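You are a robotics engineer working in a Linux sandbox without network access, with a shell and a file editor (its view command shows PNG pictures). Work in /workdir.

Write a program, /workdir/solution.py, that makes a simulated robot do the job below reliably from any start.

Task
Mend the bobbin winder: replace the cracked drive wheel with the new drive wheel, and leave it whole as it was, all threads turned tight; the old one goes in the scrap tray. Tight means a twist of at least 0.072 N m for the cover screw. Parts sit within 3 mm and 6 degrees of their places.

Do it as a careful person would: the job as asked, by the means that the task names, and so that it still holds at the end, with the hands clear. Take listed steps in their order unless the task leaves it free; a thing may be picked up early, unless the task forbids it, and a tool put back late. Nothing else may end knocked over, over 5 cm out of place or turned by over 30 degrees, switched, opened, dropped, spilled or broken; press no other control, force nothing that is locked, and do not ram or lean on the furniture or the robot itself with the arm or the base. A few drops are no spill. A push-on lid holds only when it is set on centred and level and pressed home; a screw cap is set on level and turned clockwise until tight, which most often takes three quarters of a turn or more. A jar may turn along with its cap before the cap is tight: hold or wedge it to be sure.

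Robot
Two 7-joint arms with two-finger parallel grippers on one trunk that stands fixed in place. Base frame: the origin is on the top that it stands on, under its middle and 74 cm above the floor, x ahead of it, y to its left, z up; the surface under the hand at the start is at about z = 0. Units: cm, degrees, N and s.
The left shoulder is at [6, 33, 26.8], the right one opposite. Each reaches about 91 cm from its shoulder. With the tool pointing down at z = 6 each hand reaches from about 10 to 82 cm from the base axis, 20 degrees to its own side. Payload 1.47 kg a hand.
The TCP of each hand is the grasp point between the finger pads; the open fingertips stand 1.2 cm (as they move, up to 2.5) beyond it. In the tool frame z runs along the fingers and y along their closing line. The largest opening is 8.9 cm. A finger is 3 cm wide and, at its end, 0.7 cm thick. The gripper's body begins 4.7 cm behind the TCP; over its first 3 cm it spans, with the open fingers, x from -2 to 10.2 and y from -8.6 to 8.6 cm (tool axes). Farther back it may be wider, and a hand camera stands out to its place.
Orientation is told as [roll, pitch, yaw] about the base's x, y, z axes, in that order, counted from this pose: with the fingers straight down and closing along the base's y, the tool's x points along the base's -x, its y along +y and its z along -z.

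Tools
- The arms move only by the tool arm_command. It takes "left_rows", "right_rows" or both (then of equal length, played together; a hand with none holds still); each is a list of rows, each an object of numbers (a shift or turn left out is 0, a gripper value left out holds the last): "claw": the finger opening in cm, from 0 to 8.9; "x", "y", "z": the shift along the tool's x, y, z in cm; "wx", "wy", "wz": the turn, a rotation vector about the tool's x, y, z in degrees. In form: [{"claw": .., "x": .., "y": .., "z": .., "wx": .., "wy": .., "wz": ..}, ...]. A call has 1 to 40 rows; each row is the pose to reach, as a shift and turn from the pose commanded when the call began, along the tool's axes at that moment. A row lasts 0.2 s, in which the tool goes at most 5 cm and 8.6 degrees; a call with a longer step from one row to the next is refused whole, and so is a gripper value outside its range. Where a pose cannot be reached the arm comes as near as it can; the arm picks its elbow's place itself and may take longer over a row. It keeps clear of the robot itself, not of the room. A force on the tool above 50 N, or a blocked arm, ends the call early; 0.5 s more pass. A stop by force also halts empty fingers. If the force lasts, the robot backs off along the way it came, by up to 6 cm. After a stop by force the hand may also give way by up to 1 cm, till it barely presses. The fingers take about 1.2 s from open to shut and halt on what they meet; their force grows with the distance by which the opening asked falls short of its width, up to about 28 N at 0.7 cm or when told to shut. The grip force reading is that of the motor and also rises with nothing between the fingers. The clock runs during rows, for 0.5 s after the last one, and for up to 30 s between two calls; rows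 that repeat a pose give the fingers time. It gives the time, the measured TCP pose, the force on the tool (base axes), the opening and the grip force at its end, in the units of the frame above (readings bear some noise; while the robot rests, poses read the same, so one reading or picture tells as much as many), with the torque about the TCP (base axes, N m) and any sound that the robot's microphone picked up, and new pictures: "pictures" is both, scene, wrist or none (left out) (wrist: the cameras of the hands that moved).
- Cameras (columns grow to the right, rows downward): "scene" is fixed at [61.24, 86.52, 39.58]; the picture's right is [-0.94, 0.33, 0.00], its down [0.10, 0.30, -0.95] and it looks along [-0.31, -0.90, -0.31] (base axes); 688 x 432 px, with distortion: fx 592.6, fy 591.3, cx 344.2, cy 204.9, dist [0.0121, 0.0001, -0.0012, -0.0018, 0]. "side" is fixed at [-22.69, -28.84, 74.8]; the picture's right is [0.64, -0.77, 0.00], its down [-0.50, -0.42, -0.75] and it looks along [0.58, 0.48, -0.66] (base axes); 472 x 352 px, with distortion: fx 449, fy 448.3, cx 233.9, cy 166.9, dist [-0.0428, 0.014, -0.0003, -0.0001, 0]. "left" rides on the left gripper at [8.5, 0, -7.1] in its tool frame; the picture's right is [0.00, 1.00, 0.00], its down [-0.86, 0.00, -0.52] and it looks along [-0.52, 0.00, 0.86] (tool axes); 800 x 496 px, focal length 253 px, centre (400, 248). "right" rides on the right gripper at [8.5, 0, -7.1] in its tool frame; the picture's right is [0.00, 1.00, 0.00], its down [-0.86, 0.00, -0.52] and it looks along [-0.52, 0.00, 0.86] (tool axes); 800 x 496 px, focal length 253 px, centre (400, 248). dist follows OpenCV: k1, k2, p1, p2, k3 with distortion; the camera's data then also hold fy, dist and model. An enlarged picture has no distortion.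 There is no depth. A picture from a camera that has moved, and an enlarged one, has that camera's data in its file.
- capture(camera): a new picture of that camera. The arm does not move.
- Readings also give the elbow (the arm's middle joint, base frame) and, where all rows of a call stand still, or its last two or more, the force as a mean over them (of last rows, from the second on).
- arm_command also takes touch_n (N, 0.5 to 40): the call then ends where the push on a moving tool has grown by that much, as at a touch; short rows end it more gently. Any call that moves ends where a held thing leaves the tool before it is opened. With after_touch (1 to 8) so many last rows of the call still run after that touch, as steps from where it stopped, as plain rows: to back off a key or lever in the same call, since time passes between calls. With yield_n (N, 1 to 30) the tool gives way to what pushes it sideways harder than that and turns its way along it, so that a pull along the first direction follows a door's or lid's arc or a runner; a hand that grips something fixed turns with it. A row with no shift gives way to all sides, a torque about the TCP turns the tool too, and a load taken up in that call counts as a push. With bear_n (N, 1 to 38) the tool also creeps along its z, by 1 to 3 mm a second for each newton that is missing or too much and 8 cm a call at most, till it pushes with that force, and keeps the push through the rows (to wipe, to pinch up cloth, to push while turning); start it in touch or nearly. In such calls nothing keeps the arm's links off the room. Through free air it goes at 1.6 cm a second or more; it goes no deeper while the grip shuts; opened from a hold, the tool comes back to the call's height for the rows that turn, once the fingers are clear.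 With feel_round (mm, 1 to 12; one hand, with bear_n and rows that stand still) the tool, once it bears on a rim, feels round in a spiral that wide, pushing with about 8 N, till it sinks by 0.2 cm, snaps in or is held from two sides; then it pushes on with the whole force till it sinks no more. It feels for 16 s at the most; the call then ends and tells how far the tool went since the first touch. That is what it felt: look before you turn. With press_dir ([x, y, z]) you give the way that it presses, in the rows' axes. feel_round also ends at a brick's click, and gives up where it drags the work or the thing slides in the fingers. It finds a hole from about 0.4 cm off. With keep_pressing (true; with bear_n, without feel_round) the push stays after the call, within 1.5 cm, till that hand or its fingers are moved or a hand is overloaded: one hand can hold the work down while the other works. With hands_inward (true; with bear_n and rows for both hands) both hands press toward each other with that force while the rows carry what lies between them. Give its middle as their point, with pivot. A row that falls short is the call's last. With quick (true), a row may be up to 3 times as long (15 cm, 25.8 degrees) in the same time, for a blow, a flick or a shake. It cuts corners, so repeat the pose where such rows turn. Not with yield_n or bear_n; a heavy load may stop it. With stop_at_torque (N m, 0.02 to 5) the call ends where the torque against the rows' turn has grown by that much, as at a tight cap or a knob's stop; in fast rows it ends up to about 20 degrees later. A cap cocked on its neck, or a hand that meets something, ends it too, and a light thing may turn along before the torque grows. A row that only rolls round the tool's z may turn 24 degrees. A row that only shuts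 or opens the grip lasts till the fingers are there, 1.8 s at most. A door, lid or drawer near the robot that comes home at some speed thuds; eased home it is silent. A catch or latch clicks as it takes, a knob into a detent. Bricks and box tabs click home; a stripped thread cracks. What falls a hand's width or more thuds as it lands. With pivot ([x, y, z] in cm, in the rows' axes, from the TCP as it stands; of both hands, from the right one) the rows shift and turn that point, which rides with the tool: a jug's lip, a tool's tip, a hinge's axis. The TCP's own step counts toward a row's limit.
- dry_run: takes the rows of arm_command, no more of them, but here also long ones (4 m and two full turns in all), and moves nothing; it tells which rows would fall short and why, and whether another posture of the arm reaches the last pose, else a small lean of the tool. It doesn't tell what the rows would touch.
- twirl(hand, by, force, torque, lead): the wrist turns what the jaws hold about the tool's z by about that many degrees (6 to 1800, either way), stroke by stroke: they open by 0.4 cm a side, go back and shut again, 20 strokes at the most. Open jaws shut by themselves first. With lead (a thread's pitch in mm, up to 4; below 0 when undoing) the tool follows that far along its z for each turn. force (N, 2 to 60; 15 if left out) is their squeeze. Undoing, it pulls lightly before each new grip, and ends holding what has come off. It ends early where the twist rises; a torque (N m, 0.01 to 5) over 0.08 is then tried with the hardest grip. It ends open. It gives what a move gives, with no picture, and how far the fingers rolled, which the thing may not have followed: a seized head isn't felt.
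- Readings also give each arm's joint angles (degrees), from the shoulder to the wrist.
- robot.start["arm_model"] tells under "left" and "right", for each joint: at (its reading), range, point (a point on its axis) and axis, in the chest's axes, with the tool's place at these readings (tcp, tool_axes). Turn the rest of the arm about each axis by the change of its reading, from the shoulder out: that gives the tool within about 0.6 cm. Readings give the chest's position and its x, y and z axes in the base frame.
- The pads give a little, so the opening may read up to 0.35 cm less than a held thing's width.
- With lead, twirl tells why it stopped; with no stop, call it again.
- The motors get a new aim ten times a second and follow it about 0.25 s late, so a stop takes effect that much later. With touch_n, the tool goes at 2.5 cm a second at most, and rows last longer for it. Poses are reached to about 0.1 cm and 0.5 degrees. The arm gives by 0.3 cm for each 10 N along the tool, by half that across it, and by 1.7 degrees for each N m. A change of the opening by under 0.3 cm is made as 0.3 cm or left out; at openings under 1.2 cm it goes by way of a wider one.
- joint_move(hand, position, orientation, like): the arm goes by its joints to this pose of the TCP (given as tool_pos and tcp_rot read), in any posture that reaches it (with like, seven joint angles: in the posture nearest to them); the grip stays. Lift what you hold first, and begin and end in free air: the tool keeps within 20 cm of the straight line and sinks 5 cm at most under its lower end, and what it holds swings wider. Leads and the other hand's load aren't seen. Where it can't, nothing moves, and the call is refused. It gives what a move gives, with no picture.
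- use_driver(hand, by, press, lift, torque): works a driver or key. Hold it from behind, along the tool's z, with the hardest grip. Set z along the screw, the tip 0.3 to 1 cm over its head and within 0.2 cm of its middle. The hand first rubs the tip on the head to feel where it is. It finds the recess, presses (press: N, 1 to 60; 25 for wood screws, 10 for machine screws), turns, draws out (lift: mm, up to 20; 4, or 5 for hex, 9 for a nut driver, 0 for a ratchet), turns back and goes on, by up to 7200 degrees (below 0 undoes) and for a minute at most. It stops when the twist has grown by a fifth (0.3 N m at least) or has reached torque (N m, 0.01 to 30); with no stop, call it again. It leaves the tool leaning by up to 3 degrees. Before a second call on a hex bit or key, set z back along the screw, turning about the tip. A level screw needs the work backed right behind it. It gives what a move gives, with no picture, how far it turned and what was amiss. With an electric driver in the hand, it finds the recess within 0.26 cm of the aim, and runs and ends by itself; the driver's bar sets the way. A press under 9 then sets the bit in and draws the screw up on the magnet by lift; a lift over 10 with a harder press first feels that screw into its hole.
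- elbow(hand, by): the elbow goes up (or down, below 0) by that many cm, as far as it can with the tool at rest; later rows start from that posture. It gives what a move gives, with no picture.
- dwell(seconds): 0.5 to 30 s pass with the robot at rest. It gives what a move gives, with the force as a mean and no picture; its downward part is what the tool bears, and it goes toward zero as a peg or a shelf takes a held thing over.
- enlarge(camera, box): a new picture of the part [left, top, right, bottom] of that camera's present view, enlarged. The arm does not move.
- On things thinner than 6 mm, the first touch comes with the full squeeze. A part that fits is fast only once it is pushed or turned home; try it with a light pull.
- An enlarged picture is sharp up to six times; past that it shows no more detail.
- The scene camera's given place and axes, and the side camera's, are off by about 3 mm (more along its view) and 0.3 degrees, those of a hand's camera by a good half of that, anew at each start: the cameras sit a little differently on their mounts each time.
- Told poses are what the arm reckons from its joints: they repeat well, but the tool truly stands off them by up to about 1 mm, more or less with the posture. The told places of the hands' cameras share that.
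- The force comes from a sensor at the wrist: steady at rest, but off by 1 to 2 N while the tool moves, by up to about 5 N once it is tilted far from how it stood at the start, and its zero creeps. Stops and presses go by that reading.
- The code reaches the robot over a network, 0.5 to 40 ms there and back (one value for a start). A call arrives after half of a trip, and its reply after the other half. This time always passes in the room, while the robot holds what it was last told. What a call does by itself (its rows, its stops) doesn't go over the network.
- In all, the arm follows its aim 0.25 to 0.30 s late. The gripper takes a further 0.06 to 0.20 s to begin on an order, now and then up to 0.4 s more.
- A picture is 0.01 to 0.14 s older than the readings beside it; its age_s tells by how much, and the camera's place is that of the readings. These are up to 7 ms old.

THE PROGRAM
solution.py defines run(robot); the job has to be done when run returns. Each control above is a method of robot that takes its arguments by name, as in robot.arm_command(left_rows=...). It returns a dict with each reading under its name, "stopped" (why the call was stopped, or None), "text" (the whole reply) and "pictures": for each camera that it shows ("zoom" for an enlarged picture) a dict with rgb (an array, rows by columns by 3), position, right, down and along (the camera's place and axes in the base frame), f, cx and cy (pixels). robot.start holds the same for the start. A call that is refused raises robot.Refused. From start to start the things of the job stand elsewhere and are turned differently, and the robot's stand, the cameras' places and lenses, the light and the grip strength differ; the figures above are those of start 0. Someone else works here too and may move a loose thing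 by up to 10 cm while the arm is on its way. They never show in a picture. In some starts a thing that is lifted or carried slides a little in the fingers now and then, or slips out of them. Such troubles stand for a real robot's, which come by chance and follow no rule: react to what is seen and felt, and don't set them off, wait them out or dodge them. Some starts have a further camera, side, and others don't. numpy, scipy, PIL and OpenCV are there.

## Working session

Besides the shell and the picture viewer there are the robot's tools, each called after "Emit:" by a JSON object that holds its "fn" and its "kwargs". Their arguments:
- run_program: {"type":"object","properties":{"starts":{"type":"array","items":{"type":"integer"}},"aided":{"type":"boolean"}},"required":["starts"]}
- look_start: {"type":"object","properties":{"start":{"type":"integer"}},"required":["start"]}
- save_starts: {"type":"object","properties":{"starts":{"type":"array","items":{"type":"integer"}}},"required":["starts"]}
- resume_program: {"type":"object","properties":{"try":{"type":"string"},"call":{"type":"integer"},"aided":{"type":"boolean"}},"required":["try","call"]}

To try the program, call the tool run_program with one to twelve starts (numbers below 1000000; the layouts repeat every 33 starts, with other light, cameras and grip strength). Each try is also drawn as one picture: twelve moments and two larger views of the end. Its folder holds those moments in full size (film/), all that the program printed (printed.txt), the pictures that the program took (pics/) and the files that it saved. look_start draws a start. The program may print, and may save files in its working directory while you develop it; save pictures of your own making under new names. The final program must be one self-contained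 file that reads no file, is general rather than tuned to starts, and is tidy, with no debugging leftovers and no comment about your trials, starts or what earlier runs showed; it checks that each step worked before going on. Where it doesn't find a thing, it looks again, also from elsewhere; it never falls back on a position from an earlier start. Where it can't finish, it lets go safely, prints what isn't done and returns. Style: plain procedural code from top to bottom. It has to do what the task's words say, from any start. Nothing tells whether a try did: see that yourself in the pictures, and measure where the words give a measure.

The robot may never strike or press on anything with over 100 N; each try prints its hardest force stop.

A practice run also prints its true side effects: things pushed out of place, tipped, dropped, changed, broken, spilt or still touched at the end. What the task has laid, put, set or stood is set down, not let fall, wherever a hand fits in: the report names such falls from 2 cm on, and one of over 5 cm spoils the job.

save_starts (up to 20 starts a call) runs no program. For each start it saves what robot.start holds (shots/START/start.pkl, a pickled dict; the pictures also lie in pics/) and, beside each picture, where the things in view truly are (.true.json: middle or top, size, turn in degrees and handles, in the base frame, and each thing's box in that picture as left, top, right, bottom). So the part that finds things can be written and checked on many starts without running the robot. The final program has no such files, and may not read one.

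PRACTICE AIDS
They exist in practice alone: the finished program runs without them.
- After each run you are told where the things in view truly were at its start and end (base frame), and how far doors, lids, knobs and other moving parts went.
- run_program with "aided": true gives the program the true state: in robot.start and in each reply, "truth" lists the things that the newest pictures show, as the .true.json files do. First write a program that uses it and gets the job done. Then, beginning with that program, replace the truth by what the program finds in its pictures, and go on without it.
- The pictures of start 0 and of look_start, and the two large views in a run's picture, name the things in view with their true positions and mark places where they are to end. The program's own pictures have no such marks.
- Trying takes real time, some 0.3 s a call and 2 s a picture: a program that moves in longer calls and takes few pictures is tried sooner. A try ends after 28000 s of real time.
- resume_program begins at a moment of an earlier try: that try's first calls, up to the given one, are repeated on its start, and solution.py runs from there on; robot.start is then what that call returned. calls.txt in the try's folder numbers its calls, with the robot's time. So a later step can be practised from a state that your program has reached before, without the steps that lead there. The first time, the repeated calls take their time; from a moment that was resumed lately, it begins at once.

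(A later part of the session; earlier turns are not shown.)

```bash
cd /workdir && ls && cat src/p1.py
```

```text
build.sh
cal1.py
cal2.py
cal3.py
cal4.py
cal5.py
camchk.py
col.py
ex0.py
exp.py
exp1.py
lib0.py
mont.py
mot.py
pics
runs
shots
solution.py
src
start0
survey.py
survey.txt
survey2.py
tmp.py
tsurvey.py
v
vis.py
"""Mend the bobbin winder: take it apart, swap the drive wheel, and put it together again.

The right hand does the work and looks with its own camera before every grasp and every fit.
The left hand holds the winder down while the collar is pulled. Units: cm, degrees, N, N m.
A pose is a pair of a position and a rotation matrix in the base frame.
"""
import cv2
import numpy as np
from scipy.spatial.transform import Rotation

UP = np.array([0.0, 0.0, 1.0])
LEVEL = np.eye(3)
DOWN = np.diag([-1.0, 1.0, -1.0])
BASE = {'left': np.array([6.0, 33.0, 0.0]), 'right': np.array([6.0, -33.0, 0.0])}
LENS_PLACE = np.array([8.5, 0.0, -7.1])
LENS_AXES = np.array([[0.0, -0.856, -0.517], [1.0, 0.0, 0.0], [0.0, -0.517, 0.856]])

SPINDLE_TIP = 11.0
SCREW_SPACING = 4.4
SEAT = {'old wheel': 5.82, 'new wheel': 5.82, 'cover': 5.5, 'collar': 8.52, 'bobbin': 9.39}
HEAD_TOP = 8.8
BLOCK_TOP = 4.1
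TRAY_FLOOR = 0.4

now = {}                # the newest readings, and the robot itself
aim = {}                # the pose last commanded to each hand
where = {}              # the pose of each thing, as last seen or put
held = {}               # the thing in the right hand: its name and its pose in the tool frame
mount = np.zeros(6)     # how the right camera sits off its told place: shift, then turn


class Mishap(Exception):
    """A step did not work out."""


# ---------------------------------------------------------------- geometry

def unit(v):
    return v / np.linalg.norm(v, axis=-1, keepdims=True)


def turn(vector):
    return Rotation.from_rotvec(vector, degrees=True).as_matrix()


def rotvec(matrix):
    return Rotation.from_matrix(matrix).as_rotvec(degrees=True)


def spin(angle):
    return turn([0, 0, angle])


def wrap(angle):
    return (angle + 180) % 360 - 180


def heading(v):
    return np.degrees(np.arctan2(v[1], v[0]))


def span(a, b):
    """Distance between two points, seen from above."""
    return float(np.hypot(a[0] - b[0], a[1] - b[1]))


def at_height(p, z):
    return np.array([p[0], p[1], z], float)


def attitude(yaw, lean=0.0):
    """Tool axes with the fingers down, leaned about their closing line."""
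    return spin(yaw) @ turn([0, lean, 0]) @ DOWN


def yaw_of(axes):
    return heading(axes[:, 1]) - 90


def fingertip(width):
    """How far the fingertips stand beyond the TCP at this opening."""
    return np.sqrt(5.5 ** 2 - (width / 2 - 0.9) ** 2) - 3.0


# ---------------------------------------------------------------- shapes of the things

def lathe(at, axes, profile, rings=(), sides=()):
    """A round solid; rings (r, z, points) and sides (r, z0, z1, points) are its visible edges."""
    return dict(at=at, axes=axes, profile=np.array(profile, float), rings=rings, sides=sides)


def block(at, axes, low, high, edges=False):
    return dict(at=at, axes=axes, low=np.array(low, float), high=np.array(high, float), edges=edges)


def bobbin(at, axes):
    profile = [(1.283, 0), (1.283, 0.14), (1.177, 0.141), (1.177, 1.069), (1.283, 1.07), (1.283, 1.16)]
    rings = [(1.283, 0.14, 40), (1.283, 1.07, 40), (1.283, 1.161, 50), (0.314, 1.161, 20)]
    return [lathe(at, axes, profile, rings)]


def collar(at, axes):
    profile = [(1.511, 0.02), (1.511, 0.826), (1.465, 0.889)]
    rings = [(1.511, 0.02, 50), (1.511, 0.826, 50), (1.465, 0.89, 30), (0.305, 0.89, 24)]
    return [lathe(at, axes, profile, rings, [(1.511, 0.2, 0.7, 3)])]


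def wheel(at, axes):
    profile = [(2, 0), (2.2, 0.2), (2.2, 0.7), (2, 0.9), (0.9, 0.911), (0.9, 2), (0.8, 2.1)]
    rings = [(2.2, 0.2, 50), (2.2, 0.7, 30), (1.712, 0.912, 60), (0.8, 2.101, 20), (0.433, 2.101, 24)]
    return [lathe(at, axes, profile, rings, [(0.9, 1.1, 1.9, 4)])]


def cover(at, axes):
    return [block(at, axes, [-5.41, -2.9, 0], [5.41, 2.9, 2.9], True),
            lathe(at, axes, [(0.48, 2.8), (0.48, 2.9)], [(0.48, 2.901, 16)])]


def screw(at, axes):
    """A screw's head, with its origin in the middle of the top face."""
    return [lathe(at, axes, [(0.43, -0.38), (0.43, -0.08), (0.35, 0)],
                  [(0.43, -0.38, 24), (0.43, -0.08, 24), (0.35, 0.001, 24)])]


def driver(at, axes):
    """The screwdriver, with its origin at the tip."""
    profile = [(0.06, 0), (0.24, 0.35), (0.24, 1.1), (0.297, 1.405), (0.297, 6.969), (0.59, 6.97),
               (1.285, 7.435), (1.285, 14.1), (1.08, 14.6)]
    rings = [(0.297, 1.405, 30), (1.285, 7.435, 50), (1.083, 14.601, 50)]
    return [lathe(at, axes, profile, rings, [(0.297, 1.6, 6, 20), (1.285, 7.7, 13.9, 20)])]


def winder(at, axes):
    """The bare winder, with its origin on the table under the spindle."""
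    def place(x, y):
        return at + axes @ [x, y, 0]
    spindle = lathe(at, axes, [(0.35, 5.5), (0.35, 8.5), (0.25, 8.52), (0.25, 10.9), (0.15, 11)],
                    [(0.25, 10.9, 24), (0.15, 11.001, 16), (0.35, 8.5, 20)], [(0.25, 8.7, 10.7, 10)])
    posts = [lathe(place(side * SCREW_SPACING, 0), axes, [(0.55, 5.5), (0.55, 8.02), (0.45, 8.12)],
                   [(0.238, 8.121, 20), (0.55, 8.02, 20)], [(0.55, 6, 7.8, 4)]) for side in (-1, 1)]
    pinion = lathe(place(2.755, 0), axes, [(0.48, 5.5), (0.48, 6.77)], [(0.48, 6.771, 14)])
    felt = lathe(place(10.2, 3), axes, [(1.5, 5.5), (1.5, 5.65)], [(1.5, 5.651, 40)])
    return [spindle, *posts, pinion, felt, block(at, axes, [-7, -6, 0], [13, 6, 5.49])]


SHAPE = {'bobbin': bobbin, 'collar': collar, 'old wheel': wheel, 'new wheel': wheel, 'cover': cover,
         'driver': driver, 'winder': winder}

# How each thing looks from above: patches of (colour, height, middle, half size, from, to), where
# from and to bound the distance from the rectangle of that half size.
ROUND = (0, 0)
SIGNS = {
    'winder': [('cream', 5.5, (3, 0), (10, 6), -1.6, -0.3), ('table', 5.5, (3, 0), (10, 6), 0.4, 2),
               ('red', 5.6, (10.2, 3), ROUND, -1, 1.4)],
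    'tray': [('red', 1.6, ROUND, (5.5, 4.5), -2.5, 0), ('not red', 1.6, ROUND, (5.5, 4.5), 0.4, 1.5),
             ('table', 1.6, ROUND, (5.5, 4.5), 0.4, 2.5)],
    'block': [('yellow', 15, ROUND, ROUND, -1, 1.1), ('yellow', 8.3, ROUND, ROUND, -1, 1.1),
              ('wood', BLOCK_TOP, (-2.55, 0), (5.1, 2.5), -3, 0),
              ('table', BLOCK_TOP, (-2.55, 0), (5.1, 2.5), 0.4, 2)],
    'leaflet': [('table', 0, (0, -1.5), (21, 1.4), -2, 0), ('not table', 0, (0, 1.5), (21, 1.4), -2, 0),
                ('not table', 0, (0, 9.6), (21, 9.6), -10, 0), ('table', 0, (0, 9.6), (21, 9.6), 0, 3)],
    'new wheel': [('dark', 0.7, ROUND, ROUND, 1.7, 2.2), ('not table', 0.9, ROUND, ROUND, -1, 2),
                  ('not dark', 1.3, ROUND, ROUND, -1, 1.4), ('table', 0.6, ROUND, ROUND, 2.6, 3.4)],
    'old wheel': [('wood', 0.8, ROUND, ROUND, 1.7, 2.2), ('not red', 1.3, ROUND, ROUND, -1, 1.4),
                  ('not wood', 0.6, ROUND, ROUND, 2.6, 3.4)],
    'cover': [('grey', 2.9, ROUND, (5.4, 2.9), -2, 0), ('not grey', 2.9, ROUND, (5.4, 2.9), 0.2, 1),
              ('table', 2.9, ROUND, (5.4, 2.9), 1, 2.5)],
    'collar': [('blue', 0.8, ROUND, ROUND, 0.5, 1.5), ('not blue', 0.6, ROUND, ROUND, 1.8, 2.5)],
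    'bobbin': [('not table', 1.1, ROUND, ROUND, 0.4, 1.25), ('not blue', 1.1, ROUND, ROUND, -1, 1.25),
               ('table', 0.7, ROUND, ROUND, 1.7, 2.5)],
}
HEADINGS = {'winder': range(0, 360, 4), 'tray': range(0, 180, 6), 'block': range(0, 360, 8),
            'leaflet': range(0, 360, 3), 'cover': range(0, 180, 4)}
```

```bash
cd /workdir && cat src/p2.py && cat mot.py && cat ex0.py && cat tsurvey.py
```

```text
# ---------------------------------------------------------------- finding things by colour

def camera(picture, offset=None):
    """The camera of a picture; the right one is corrected by what is known of its mount."""
    if offset is None:
        offset = mount if picture['hand'] == 'right' else np.zeros(6)
    u, _, vt = np.linalg.svd(np.column_stack([picture['right'], picture['down'], picture['along']]))
    axes = u @ vt
    return dict(eye=picture['position'] + axes @ offset[:3], axes=axes @ turn(offset[3:]), f=picture['f'],
                middle=np.array([picture['cx'], picture['cy']]) - 0.5, size=picture['rgb'].shape[1::-1])


def project(cam, points):
    d = (points - cam['eye']) @ cam['axes']
    return cam['middle'] + cam['f'] * d[..., :2] / np.maximum(d[..., 2:], 1e-3)


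def sample(image, pixels, border=cv2.BORDER_REPLICATE):
    flat = np.clip(pixels, -9, 9999).astype(np.float32).reshape(len(pixels), -1, 2)
    values = cv2.remap(image, flat, None, cv2.INTER_LINEAR, borderMode=border)
    return values.reshape(pixels.shape[:-1] + image.shape[2:])


def colours(picture):
    """How much each pixel is of each named colour, judged against the green of the table."""
    if 'colours' not in picture:
        r, g, b = np.log(cv2.GaussianBlur(picture['rgb'].astype(np.float32), (0, 0), 0.8) + 3).transpose(2, 0, 1)
        u, v = r - g, b - g
        counts, us, vs = np.histogram2d(u[g > 3.5], v[g > 3.5], 40, [[-0.44, -0.04]] * 2)
        counts = cv2.GaussianBlur(counts, (0, 0), 1.5)
        peaks = (counts == cv2.dilate(counts, np.ones((7, 7)))) * counts
        i, j = np.unravel_index((peaks * us[:-1, None] ** 4 * vs[:-1] ** 2).argmax(), counts.shape)
        u, v = u - np.float32(us[i] + 0.005), v - np.float32(vs[j] + 0.005)
        off = np.hypot(u, v)
        light = g - (np.median(g[off < 0.04]) if (off < 0.04).any() else np.median(g))

        def above(x, limit, soft):
            return np.clip((x - limit) / soft + 0.5, 0, 1)
        picture['colours'] = {
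            'table': above(-off, -0.085, 0.06),
            'dark': above(-light, 0.45, 0.4) * above(-u, -0.4, 0.1),
            'cream': above(-np.hypot(u - 0.2, v - 0.04), -0.1, 0.06) * above(light, -0.1, 0.3),
            'grey': above(-np.hypot(u - 0.12, v - 0.17), -0.11, 0.06),
            'red': above(u, 0.5, 0.2) * above(v, -0.16, 0.1),
            'wood': above(u, 0.34, 0.1) * above(-v, 0.05, 0.08) * above(v, -0.65, 0.2),
            'yellow': above(-v, 0.35, 0.2) * above(-u, -0.5, 0.1),
            'blue': above(v - u, 0.45, 0.2)}
    return picture['colours']


def grid(middle, reach, step):
    """Places on the table within a square around the middle."""
    line = np.arange(-round(reach / step), round(reach / step) + 1) * step
    x, y = np.meshgrid(middle[0] + line, middle[1] + line, indexing='ij')
    return np.dstack([x, y, 0 * x])


def plan(pictures, kind, places):
    """How much each place shows a colour in any of the pictures, or with 'not', in none."""
    found = np.max([sample(colours(picture)[kind.split()[-1]], project(camera(picture), places), cv2.BORDER_CONSTANT)
                    for picture in pictures], axis=0)
    return 1 - found if kind.startswith('not') else found


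def box_distance(local, middle, half):
    d = np.abs(local[..., :2] - middle) - half
    return np.linalg.norm(np.maximum(d, 0), axis=-1) + np.minimum(d.max(-1), 0)


def search(pictures, name, middle, reach, floor=0.0):
    """The best match of a thing's colour patches near the middle, as (score, pose)."""
    size = max(np.hypot(*np.abs(mid) + half) + far for _, _, mid, half, _, far in SIGNS[name])
    step = float(np.clip(size / 26, 0.2, 1.0))
    places, stamp = grid(middle, reach + size, step), grid(ROUND, size, step)
    maps = [plan(pictures, kind, places + (floor + z) * UP) for kind, z, *_ in SIGNS[name]]
    near = np.hypot(places[..., 0] - middle[0], places[..., 1] - middle[1]) < reach
    best = 0.0, None
    for yaw in HEADINGS.get(name, [0]):
        score = near.astype(np.float32)
        for found, (_, _, mid, half, inner, outer) in zip(maps, SIGNS[name]):
            d = box_distance(stamp @ spin(yaw), mid, half)
            patch = np.clip(np.minimum(d - inner, outer - d) / step + 0.5, 0, 1).astype(np.float32)
            score *= cv2.filter2D(found, -1, patch / patch.sum())
        k = np.unravel_index(score.argmax(), score.shape)
        if score[k] > best[0]:
            best = float(score[k]), (places[k] + floor * UP, spin(yaw))
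    return best


# ---------------------------------------------------------------- measuring things by their edges

def outline(solid, eye):
    """Points on a solid's edges, with the edges' directions."""
    points, along = [np.zeros((0, 3))], [np.zeros((0, 3))]
    for r, z, n in solid.get('rings', ()):
        a = np.linspace(0, 2 * np.pi, n, endpoint=False)
        points.append(np.c_[r * np.cos(a), r * np.sin(a), np.full(n, z)])
        along.append(np.c_[-np.sin(a), np.cos(a), np.zeros(n)])
    ex, ey, _ = (eye - solid['at']) @ solid['axes']
    for r, z0, z1, n in solid.get('sides', ()):
        for side in (-1, 1):
            a = np.arctan2(ey, ex) + side * np.arccos(r / max(r, np.hypot(ex, ey)))
            points.append(np.c_[np.full(n, r * np.cos(a)), np.full(n, r * np.sin(a)), np.linspace(z0, z1, n)])
            along.append(np.tile(UP, (n, 1)))
    if solid.get('edges'):
        (x0, y0, z0), (x1, y1, z1) = solid['low'], solid['high']
        corners = [(x0, y0), (x1, y0), (x1, y1), (x0, y1)]
        for i, corner in enumerate(corners):
            for a, b, n in (((*corners[i - 1], z1), (*corner, z1), 30 if i % 2 else 24),
                            ((*corners[i - 1], z0), (*corner, z0), 14), ((*corner, z0), (*corner, z1), 5)):
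                points.append(np.linspace(a, b, n + 2)[1:-1])
                along.append(np.tile(unit(np.subtract(b, a)), (n, 1)))
    return solid['at'] + np.vstack(points) @ solid['axes'].T, np.vstack(along) @ solid['axes'].T


def outlines(solids, cam):
    return [np.vstack(part) for part in zip(*(outline(solid, cam['eye']) for solid in solids))]


def inside(solid, points):
    q = (points - solid['at']) @ solid['axes']
    if 'profile' in solid:
        r, z = solid['profile'].T
        return np.hypot(q[..., 0], q[..., 1]) < np.interp(q[..., 2], z, r, 0, 0) - 0.004
    return np.all((q > solid['low'] + 0.004) & (q < solid['high'] - 0.004), axis=-1)


def visible(solids, points, cam):
    depths = np.r_[np.arange(0.03, 1, 0.04), np.arange(1, 4, 0.08), np.arange(4, 18, 0.25)]
    rays = points[:, None] + unit(cam['eye'] - points)[:, None] * depths[:, None]
    pixels = project(cam, points)
    clear = np.all((pixels > 4) & (pixels < np.array(cam['size']) - 5), axis=1)
    for solid in solids:
        clear[clear] = ~inside(solid, rays[clear]).any(1)
    return clear


def nearest_edges(picture, pixels, tangents, reach):
    """For each pixel, how far across its edge the picture has one, and how clear that one is."""
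    if 'tone' not in picture:
        tone = cv2.GaussianBlur(np.sqrt(picture['rgb'].astype(np.float32) / 255 + 0.01), (0, 0), 0.9)
        picture['tone'] = tone
        picture['grain'] = float(np.median(np.linalg.norm(tone[2::5, ::5] - tone[:-2:5, ::5], axis=-1)) / 2)
    normals = tangents @ [[0, 1], [-1, 0]]
    d = np.arange(-reach - 1, reach + 1.01, 0.5)
    line = pixels[:, None, None] + d[:, None, None] * normals[:, None, None]
    values = sample(picture['tone'], line + np.array([[-2], [0], [2]]) * tangents[:, None, None]).mean(2)
    d, slope = d[3:-3], np.linalg.norm(values[:, 4:] - values[:, :-4], axis=-1) / 2
    before, here, after = slope[:, :-2], slope[:, 1:-1], slope[:, 2:]
    peak = (here >= before) & (here > after)
    k = np.arange(len(pixels)), np.argmax(peak * np.sqrt(here) * np.exp(-0.8 * (d / reach) ** 2), axis=1)
    shift = 0.25 * (after[k] - before[k]) / (np.abs(2 * here[k] - before[k] - after[k]) + 1e-9)
    clearness = peak[k] * np.clip((here[k] - picture['grain']) / 0.016, 0, 1) ** 2
    return d[k[1]] + np.clip(shift, -0.25, 0.25), clearness, normals


def fit(pictures, scene, slack, reaches=(16, 10, 6, 4, 3)):
    """Adjust a scene until its edges lie on those of the pictures.

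    scene(x, picture) gives the camera and the solids for the adjustments x; slack is how large
    each is expected to be. Returns x and the share of the visible edges that were found.
    """
    slack = np.array(slack, float)
    x, free = np.zeros(len(slack)), np.flatnonzero(slack)
    for reach in reaches:
        slopes, gaps, weights = [], [], []
        for picture in pictures:
            cam, solids = scene(x, picture)
            points, along = outlines(solids, cam)
            clear = visible(solids, points, cam)
            if clear.sum() < 12:
                return x, 0.0
            pixels = project(cam, points[clear])
            tangents = unit(project(cam, points[clear] + 0.01 * along[clear]) - pixels + 1e-9)
            gap, weight, normals = nearest_edges(picture, pixels, tangents, reach)
            columns = []
            for j in free:
                cam, solids = scene(x + 1e-3 * np.eye(len(x))[j], picture)
                columns.append(((project(cam, outlines(solids, cam)[0][clear]) - pixels) * normals).sum(1) / 1e-3)
            slopes.append(np.array(columns).T)
            gaps.append(gap)
            weights.append(weight)
        slopes, gaps, weights = np.vstack(slopes), np.concatenate(gaps), np.concatenate(weights)
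        step, prior = np.zeros(len(free)), slack[free] ** -2
        for scale in np.geomspace(reach, max(0.7, reach / 5), 6):
            w = weights / (1 + ((gaps - slopes @ step) / scale) ** 2) ** 2 / (4 * scale ** 2)
            step = np.linalg.solve(slopes.T @ (slopes * w[:, None]) + np.diag(prior),
                                   slopes.T @ (w * gaps) - prior * x[free])
        x[free] += step
    return x, float(np.mean((weights > 0.03) & (np.abs(gaps - slopes @ step) < 1.2)))


import numpy as np, cv2
from scipy.spatial.transform import Rotation as Rot
from vis import *
DOWN=np.diag([-1.,1.,-1.])
now={}; aim={}; bot=[None]
def begin(robot):
    bot[0]=robot; now.update(robot.start)
    for h in('left','right'): aim[h]=pose(h)
def pose(h): return np.array(now[h+'_tool_pos'],float),Rot.from_euler('xyz',now[h+'_tcp_rot'],degrees=True).as_matrix()@DOWN
def force(h): return np.array(now[h+'_ft_force'],float)
def rotvec(R): return Rot.from_matrix(R).as_rotvec(degrees=True)
def wrap(a): return (a+180)%360-180
def heading(v): return np.degrees(np.arctan2(v[1],v[0]))
def attitude(yaw,lean=0.): return spin(yaw)@turn([0,lean,0])@DOWN
def yaw_of(R): return heading(R[:,1])-90
def base(h): return np.array([6,33 if h=='left' else -33,0.])
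def steps(start,poses,shift=4.8,swing=8.4):
    out=[]; p0,R0=start
    for p,R in poses:
        w=rotvec(R0.T@R); n=int(max(1,np.ceil(np.linalg.norm(p-p0)/shift),np.ceil(np.linalg.norm(w)/swing)))
        out+=[(p0+(p-p0)*k/n,R0@turn(w*k/n)) for k in range(1,n+1)]; p0,R0=p,R
    return out
def as_rows(h,poses,claw=None):
    p0,R0=aim[h]; rows=[]; last=np.zeros(3)
    for p,R in poses:
        w=rotvec(R0.T@R); other=w*(1-360/max(np.linalg.norm(w),1e-9))
        last=min(w,other,key=lambda v:np.linalg.norm(v-last))
        row=dict(zip(('x','y','z','wx','wy','wz'),np.round(np.r_[(p-p0)@R0,last],4).tolist()))
        if claw is not None: row['claw']=float(claw)
        rows.append(row)
    return rows
def play(paths,claw={},**opt):
    n=max(map(len,paths.values())); paths={h:list(v)+[v[-1]]*(n-len(v)) for h,v in paths.items()}
    for k in range(0,n,40):
        r=bot[0].arm_command(**{h+'_rows':as_rows(h,v[k:k+40],claw.get(h)) for h,v in paths.items()},**opt); now.update(r)
        for h,v in paths.items():
            (p,R),(q,Q)=v[k:k+40][-1],pose(h)
            w=rotvec(R.T@Q)
            if r['stopped'] or 'bear_n' in opt: aim[h]=q,(R if np.linalg.norm(w)<.7 else Q)
            elif np.linalg.norm(force(h))>2.5: aim[h]=p,R
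            elif np.linalg.norm(q-p)>.4 or np.linalg.norm(w)>1.5: aim[h]=q,Q
            else: aim[h]=p+.15*(q-p),R@turn(.1*w)
        if r['stopped']: break
    return r['stopped']
def move(h,p,R=None,claw=None,shift=4.8,hold=0,**opt):
    R=aim[h][1] if R is None else R
    path=steps(aim[h],[(np.array(p,float),R)],shift,20 if opt.get('quick') else 8.4)
    return play({h:path+path[-1:]*hold},{h:claw},**opt)
def roll_of(h,p,R):
    """wrist roll: 0 with camera facing away from own base"""
    return wrap(yaw_of(R)-heading(p-base(h))-180)
def swing(h,p,yaw,lean=0.,start=None):
    p0,R0=start or aim[h]; b=base(h); p=np.array(p,float)
    a0=heading(p0-b); a1=a0+wrap(heading(p-b)-a0)
    r0=roll_of(h,p0,R0)
    if start is None:
        j=now[h+'_joint angles'][6]*(1 if h=='left' else -1); r0=j+wrap(r0-j)
    r1=wrap(yaw-a1-180); y0=a0+r0+180; y1=a1+r1+180
    l0=rotvec(spin(-y0)@R0@DOWN)
    n=int(max(1,np.ceil(np.linalg.norm(p-p0)/4.6),np.ceil(np.hypot(y1-y0,lean-l0[1])/18)))
    return [(p0+(p-p0)*t,spin(y0+(y1-y0)*t)@turn(l0+t*(np.array([0,lean,0])-l0))@DOWN) for t in np.arange(1,n+1)/n]
def dry(paths):
    n=max(map(len,paths.values())); paths={h:list(v)+[v[-1]]*(n-len(v)) for h,v in paths.items()}
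    return bot[0].dry_run(**{h+'_rows':as_rows(h,v) for h,v in paths.items()})['text']
def info(h,tag=''):
    r=now
    print(tag,'t',r['time_s'],r[h+'_tool_pos'],r[h+'_tcp_rot'],'F',r[h+'_ft_force'],'T',r[h+'_wrist_torque'],'w',r[h+'_width'],(r['stopped'] or '')[:70],[l for l in r['text'].split('\n') if not l.startswith(('left','right','chest','time','stopped','taken'))] or '')
def save(name,pic,h=None):
    import pickle
    if h: pic['state']={k:v for k,v in now.items() if k.startswith(h)}
    pic={k:v for k,v in pic.items() if k!='tone'}
    cv2.imwrite(name+'.png',cv2.cvtColor(pic['rgb'],cv2.COLOR_RGB2BGR)); pickle.dump(pic,open(name+'.pkl','wb'))
def close_up(h,P,mount=np.zeros(6),margin=6):
    p,R=pose(h); A=R@np.array([[0,-.856,-.517],[1,0,0],[0,-.517,.856]])
    cam=dict(eye=p+R@[8.5,0,-7.1],axes=A,f=253.2,c=np.array([400,248.]))
    q=project(cam,np.array(P,float)); lo,hi=q.min(0)-margin,q.max(0)+margin
    half=max((hi-lo)[0]/800,(hi-lo)[1]/496,1/6)*np.array([400,248]); half=np.minimum(half,[400,248]); mid=np.clip((lo+hi)/2,half,[800,496]-half)
    return bot[0].enlarge(camera=h,box=[int(v) for v in np.round(np.r_[mid-half,mid+half])])['pictures']['zoom']
def around(at,r,z0,z1): return [[at[0]+a*r,at[1]+b*r,z] for a,b in((1,0),(-1,0),(0,1),(0,-1),(.7,.7),(-.7,.7),(.7,-.7),(-.7,-.7)) for z in(z0,z1)]
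TIP=np.array([.14,-.033,12.348]); TILT=DOWN@turn([-.26,.95,0])   # driver frame in the tool frame
def at_tip(t,a):
    R=spin(a)@TILT.T
    return np.array(t,float)-R@TIP,R
def tip_now(h='right'):
    p,R=pose(h); return p+R@TIP
def tr(names,cam='scene'):
    r=bot[0].capture(camera=cam)
    print('      ',[(t['name'],t.get('centre'),t['yaw'],t.get('tilt')) for t in r['truth'] if any(n in t['name'] for n in names)])
def st(tag,J=False):
    h='right'
    print(tag,now['time_s'],np.round(tip_now(),2),'F',now[h+'_ft_force'],'T',now[h+'_wrist_torque'],np.round(now[h+'_joint angles']).astype(int) if J else '',(now['stopped'] or '')[:40])
def tipw(w): return 1.2+np.sqrt(5.5**2-(3.5465-(8.89-w)/2)**2)-4.2039
def claw(h,w):
    play({h:[aim[h]]},{h:w}); info(h,'claw')
C=np.array([18.487,4.185,0]); YAW=-88.56; EX=spin(YAW)[:,0]
M=np.array([-.04,-.228,.311,-.05,.035,0]); C=np.array([18.5,4.19,0]); YAW=-88.6; EX=spin(YAW)[:,0]
def wheel(at,R=np.eye(3)): return [lathe(at,[(2,0),(2.2,.2),(2.2,.7),(2,.9),(.9,.911),(.9,2),(.8,2.1)],[(2.2,.2,50),(2.2,.7,50),(1.71,.912,60),(.8,2.101,24),(.433,2.101,24)],[(.9,1.1,1.9,5)],R)]
def cover(at,R): return [box(at,R,[-5.41,-2.9,0],[5.41,2.9,2.9],'tbv'),lathe(at,[(.48,2.8),(.48,2.9)],[(.48,2.901,24)],R=R)]
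def fingers(h):
    p,R=pose(h); w=now[h+'_width']/2; t=tipw(2*w)
    return [box(p,R,[-1.55,w-.05,-5],[1.55,w+1.3,t+.05]),box(p,R,[-1.55,-w-1.3,-5],[1.55,-w+.05,t+.05])]
def in_hand(h,model,off,Rh,pic,slack):
    p,R=pose(h); F=fingers(h)
    def scene(x,i): return camera(pic,M),model(p+R@(off+x[:3]),R@turn(x[3:6])@Rh)+F
    x,q=fit([pic],scene,np.zeros(6),slack,(24,16,10,6,4,3)); print('in hand',np.round(x,3),q,np.round(fit.sd,3))
    return off+x[:3],turn(x[3:6])@Rh,scene,x
def carry(off,Rh,at,Rw):
    R=Rw@Rh.T
    return np.array(at,float)-R@off,R
def driver(at,R): return [lathe(at,[(.06,0),(.24,.35),(.24,1.1),(.297,1.405),(.297,6.969),(.59,6.97),(1.285,7.435),(1.285,14.1),(1.08,14.6)],[(.297,1.405,24),(1.285,7.435,50),(1.083,14.601,50)],[(.297,1.6,6,24),(1.285,7.7,13.9,20)],R)]
def collar(at,R=np.eye(3)): return [lathe(at,[(1.42,0),(1.5,.08),(1.5,.82),(1.42,.9)],[(1.5,.08,50),(1.5,.82,50),(.26,.901,16)],[(1.5,.2,.7,4)],R)]
def bobbin(at,R=np.eye(3)): return [lathe(at,[(1.29,0),(1.29,.1),(1.1,.101),(1.1,1.02),(1.29,1.021),(1.29,1.13)],[(1.29,1.131,50),(1.29,0,50),(.3,1.131,16)],[],R)]
exec(open('src/p1.py').read()+open('src/p2.py').read())
import pickle,glob,time,sys
from col import truths
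np.set_printoptions(precision=1,suppress=True,linewidth=200)
def true_pose(T,n):
    t=T[{'winder':'bobbin winder','tray':'scrap tray','block':'cross screwdriver','leaflet':'leaflet','new wheel':'new drive wheel'}[n]]
    R=spin(t['yaw']); c=at_height(t['centre'],0)
    return c+R@{'winder':[-3,0,0],'leaflet':[0,-9.65,0]}.get(n,[0,0,0]),t['yaw']
if __name__=='__main__':
  for s in [0,2,5,8,13,20,21,22,24,29,30,32]:
    T=truths(s); st=pickle.load(open(f'shots/{s}/start.pkl','rb'))
    pics=[dict(pickle.load(open(f'runs/013_start{s}/sv_{h}.pkl','rb')),hand=h) for h in('left','right')]
    p0=[dict(st['pictures'][h],hand=h) for h in('left','right')]
    t0=time.process_time(); out=f'{s:2d}'
    for n in['winder','tray','block','new wheel','leaflet']:
        res=[search(pics+p0,n,[30,-10],50)] if n=='leaflet' else [search([p],n,[28,-10],48) for p in pics]
        try: c,y=true_pose(T,n)
        except KeyError: c,y=np.array([5.8,-45.8,0]),0
        out+=f' |{n[:4]}'
        for sc,(p,R) in res: out+=f' {sc:.2f}:{span(p,c):.1f}'+(f',{wrap((heading(R[:,0])-y)*(2 if n=="tray" else 1))/(2 if n=="tray" else 1):.0f}' if n!='new wheel' else '')
    print(out,round(time.process_time()-t0,1))
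```

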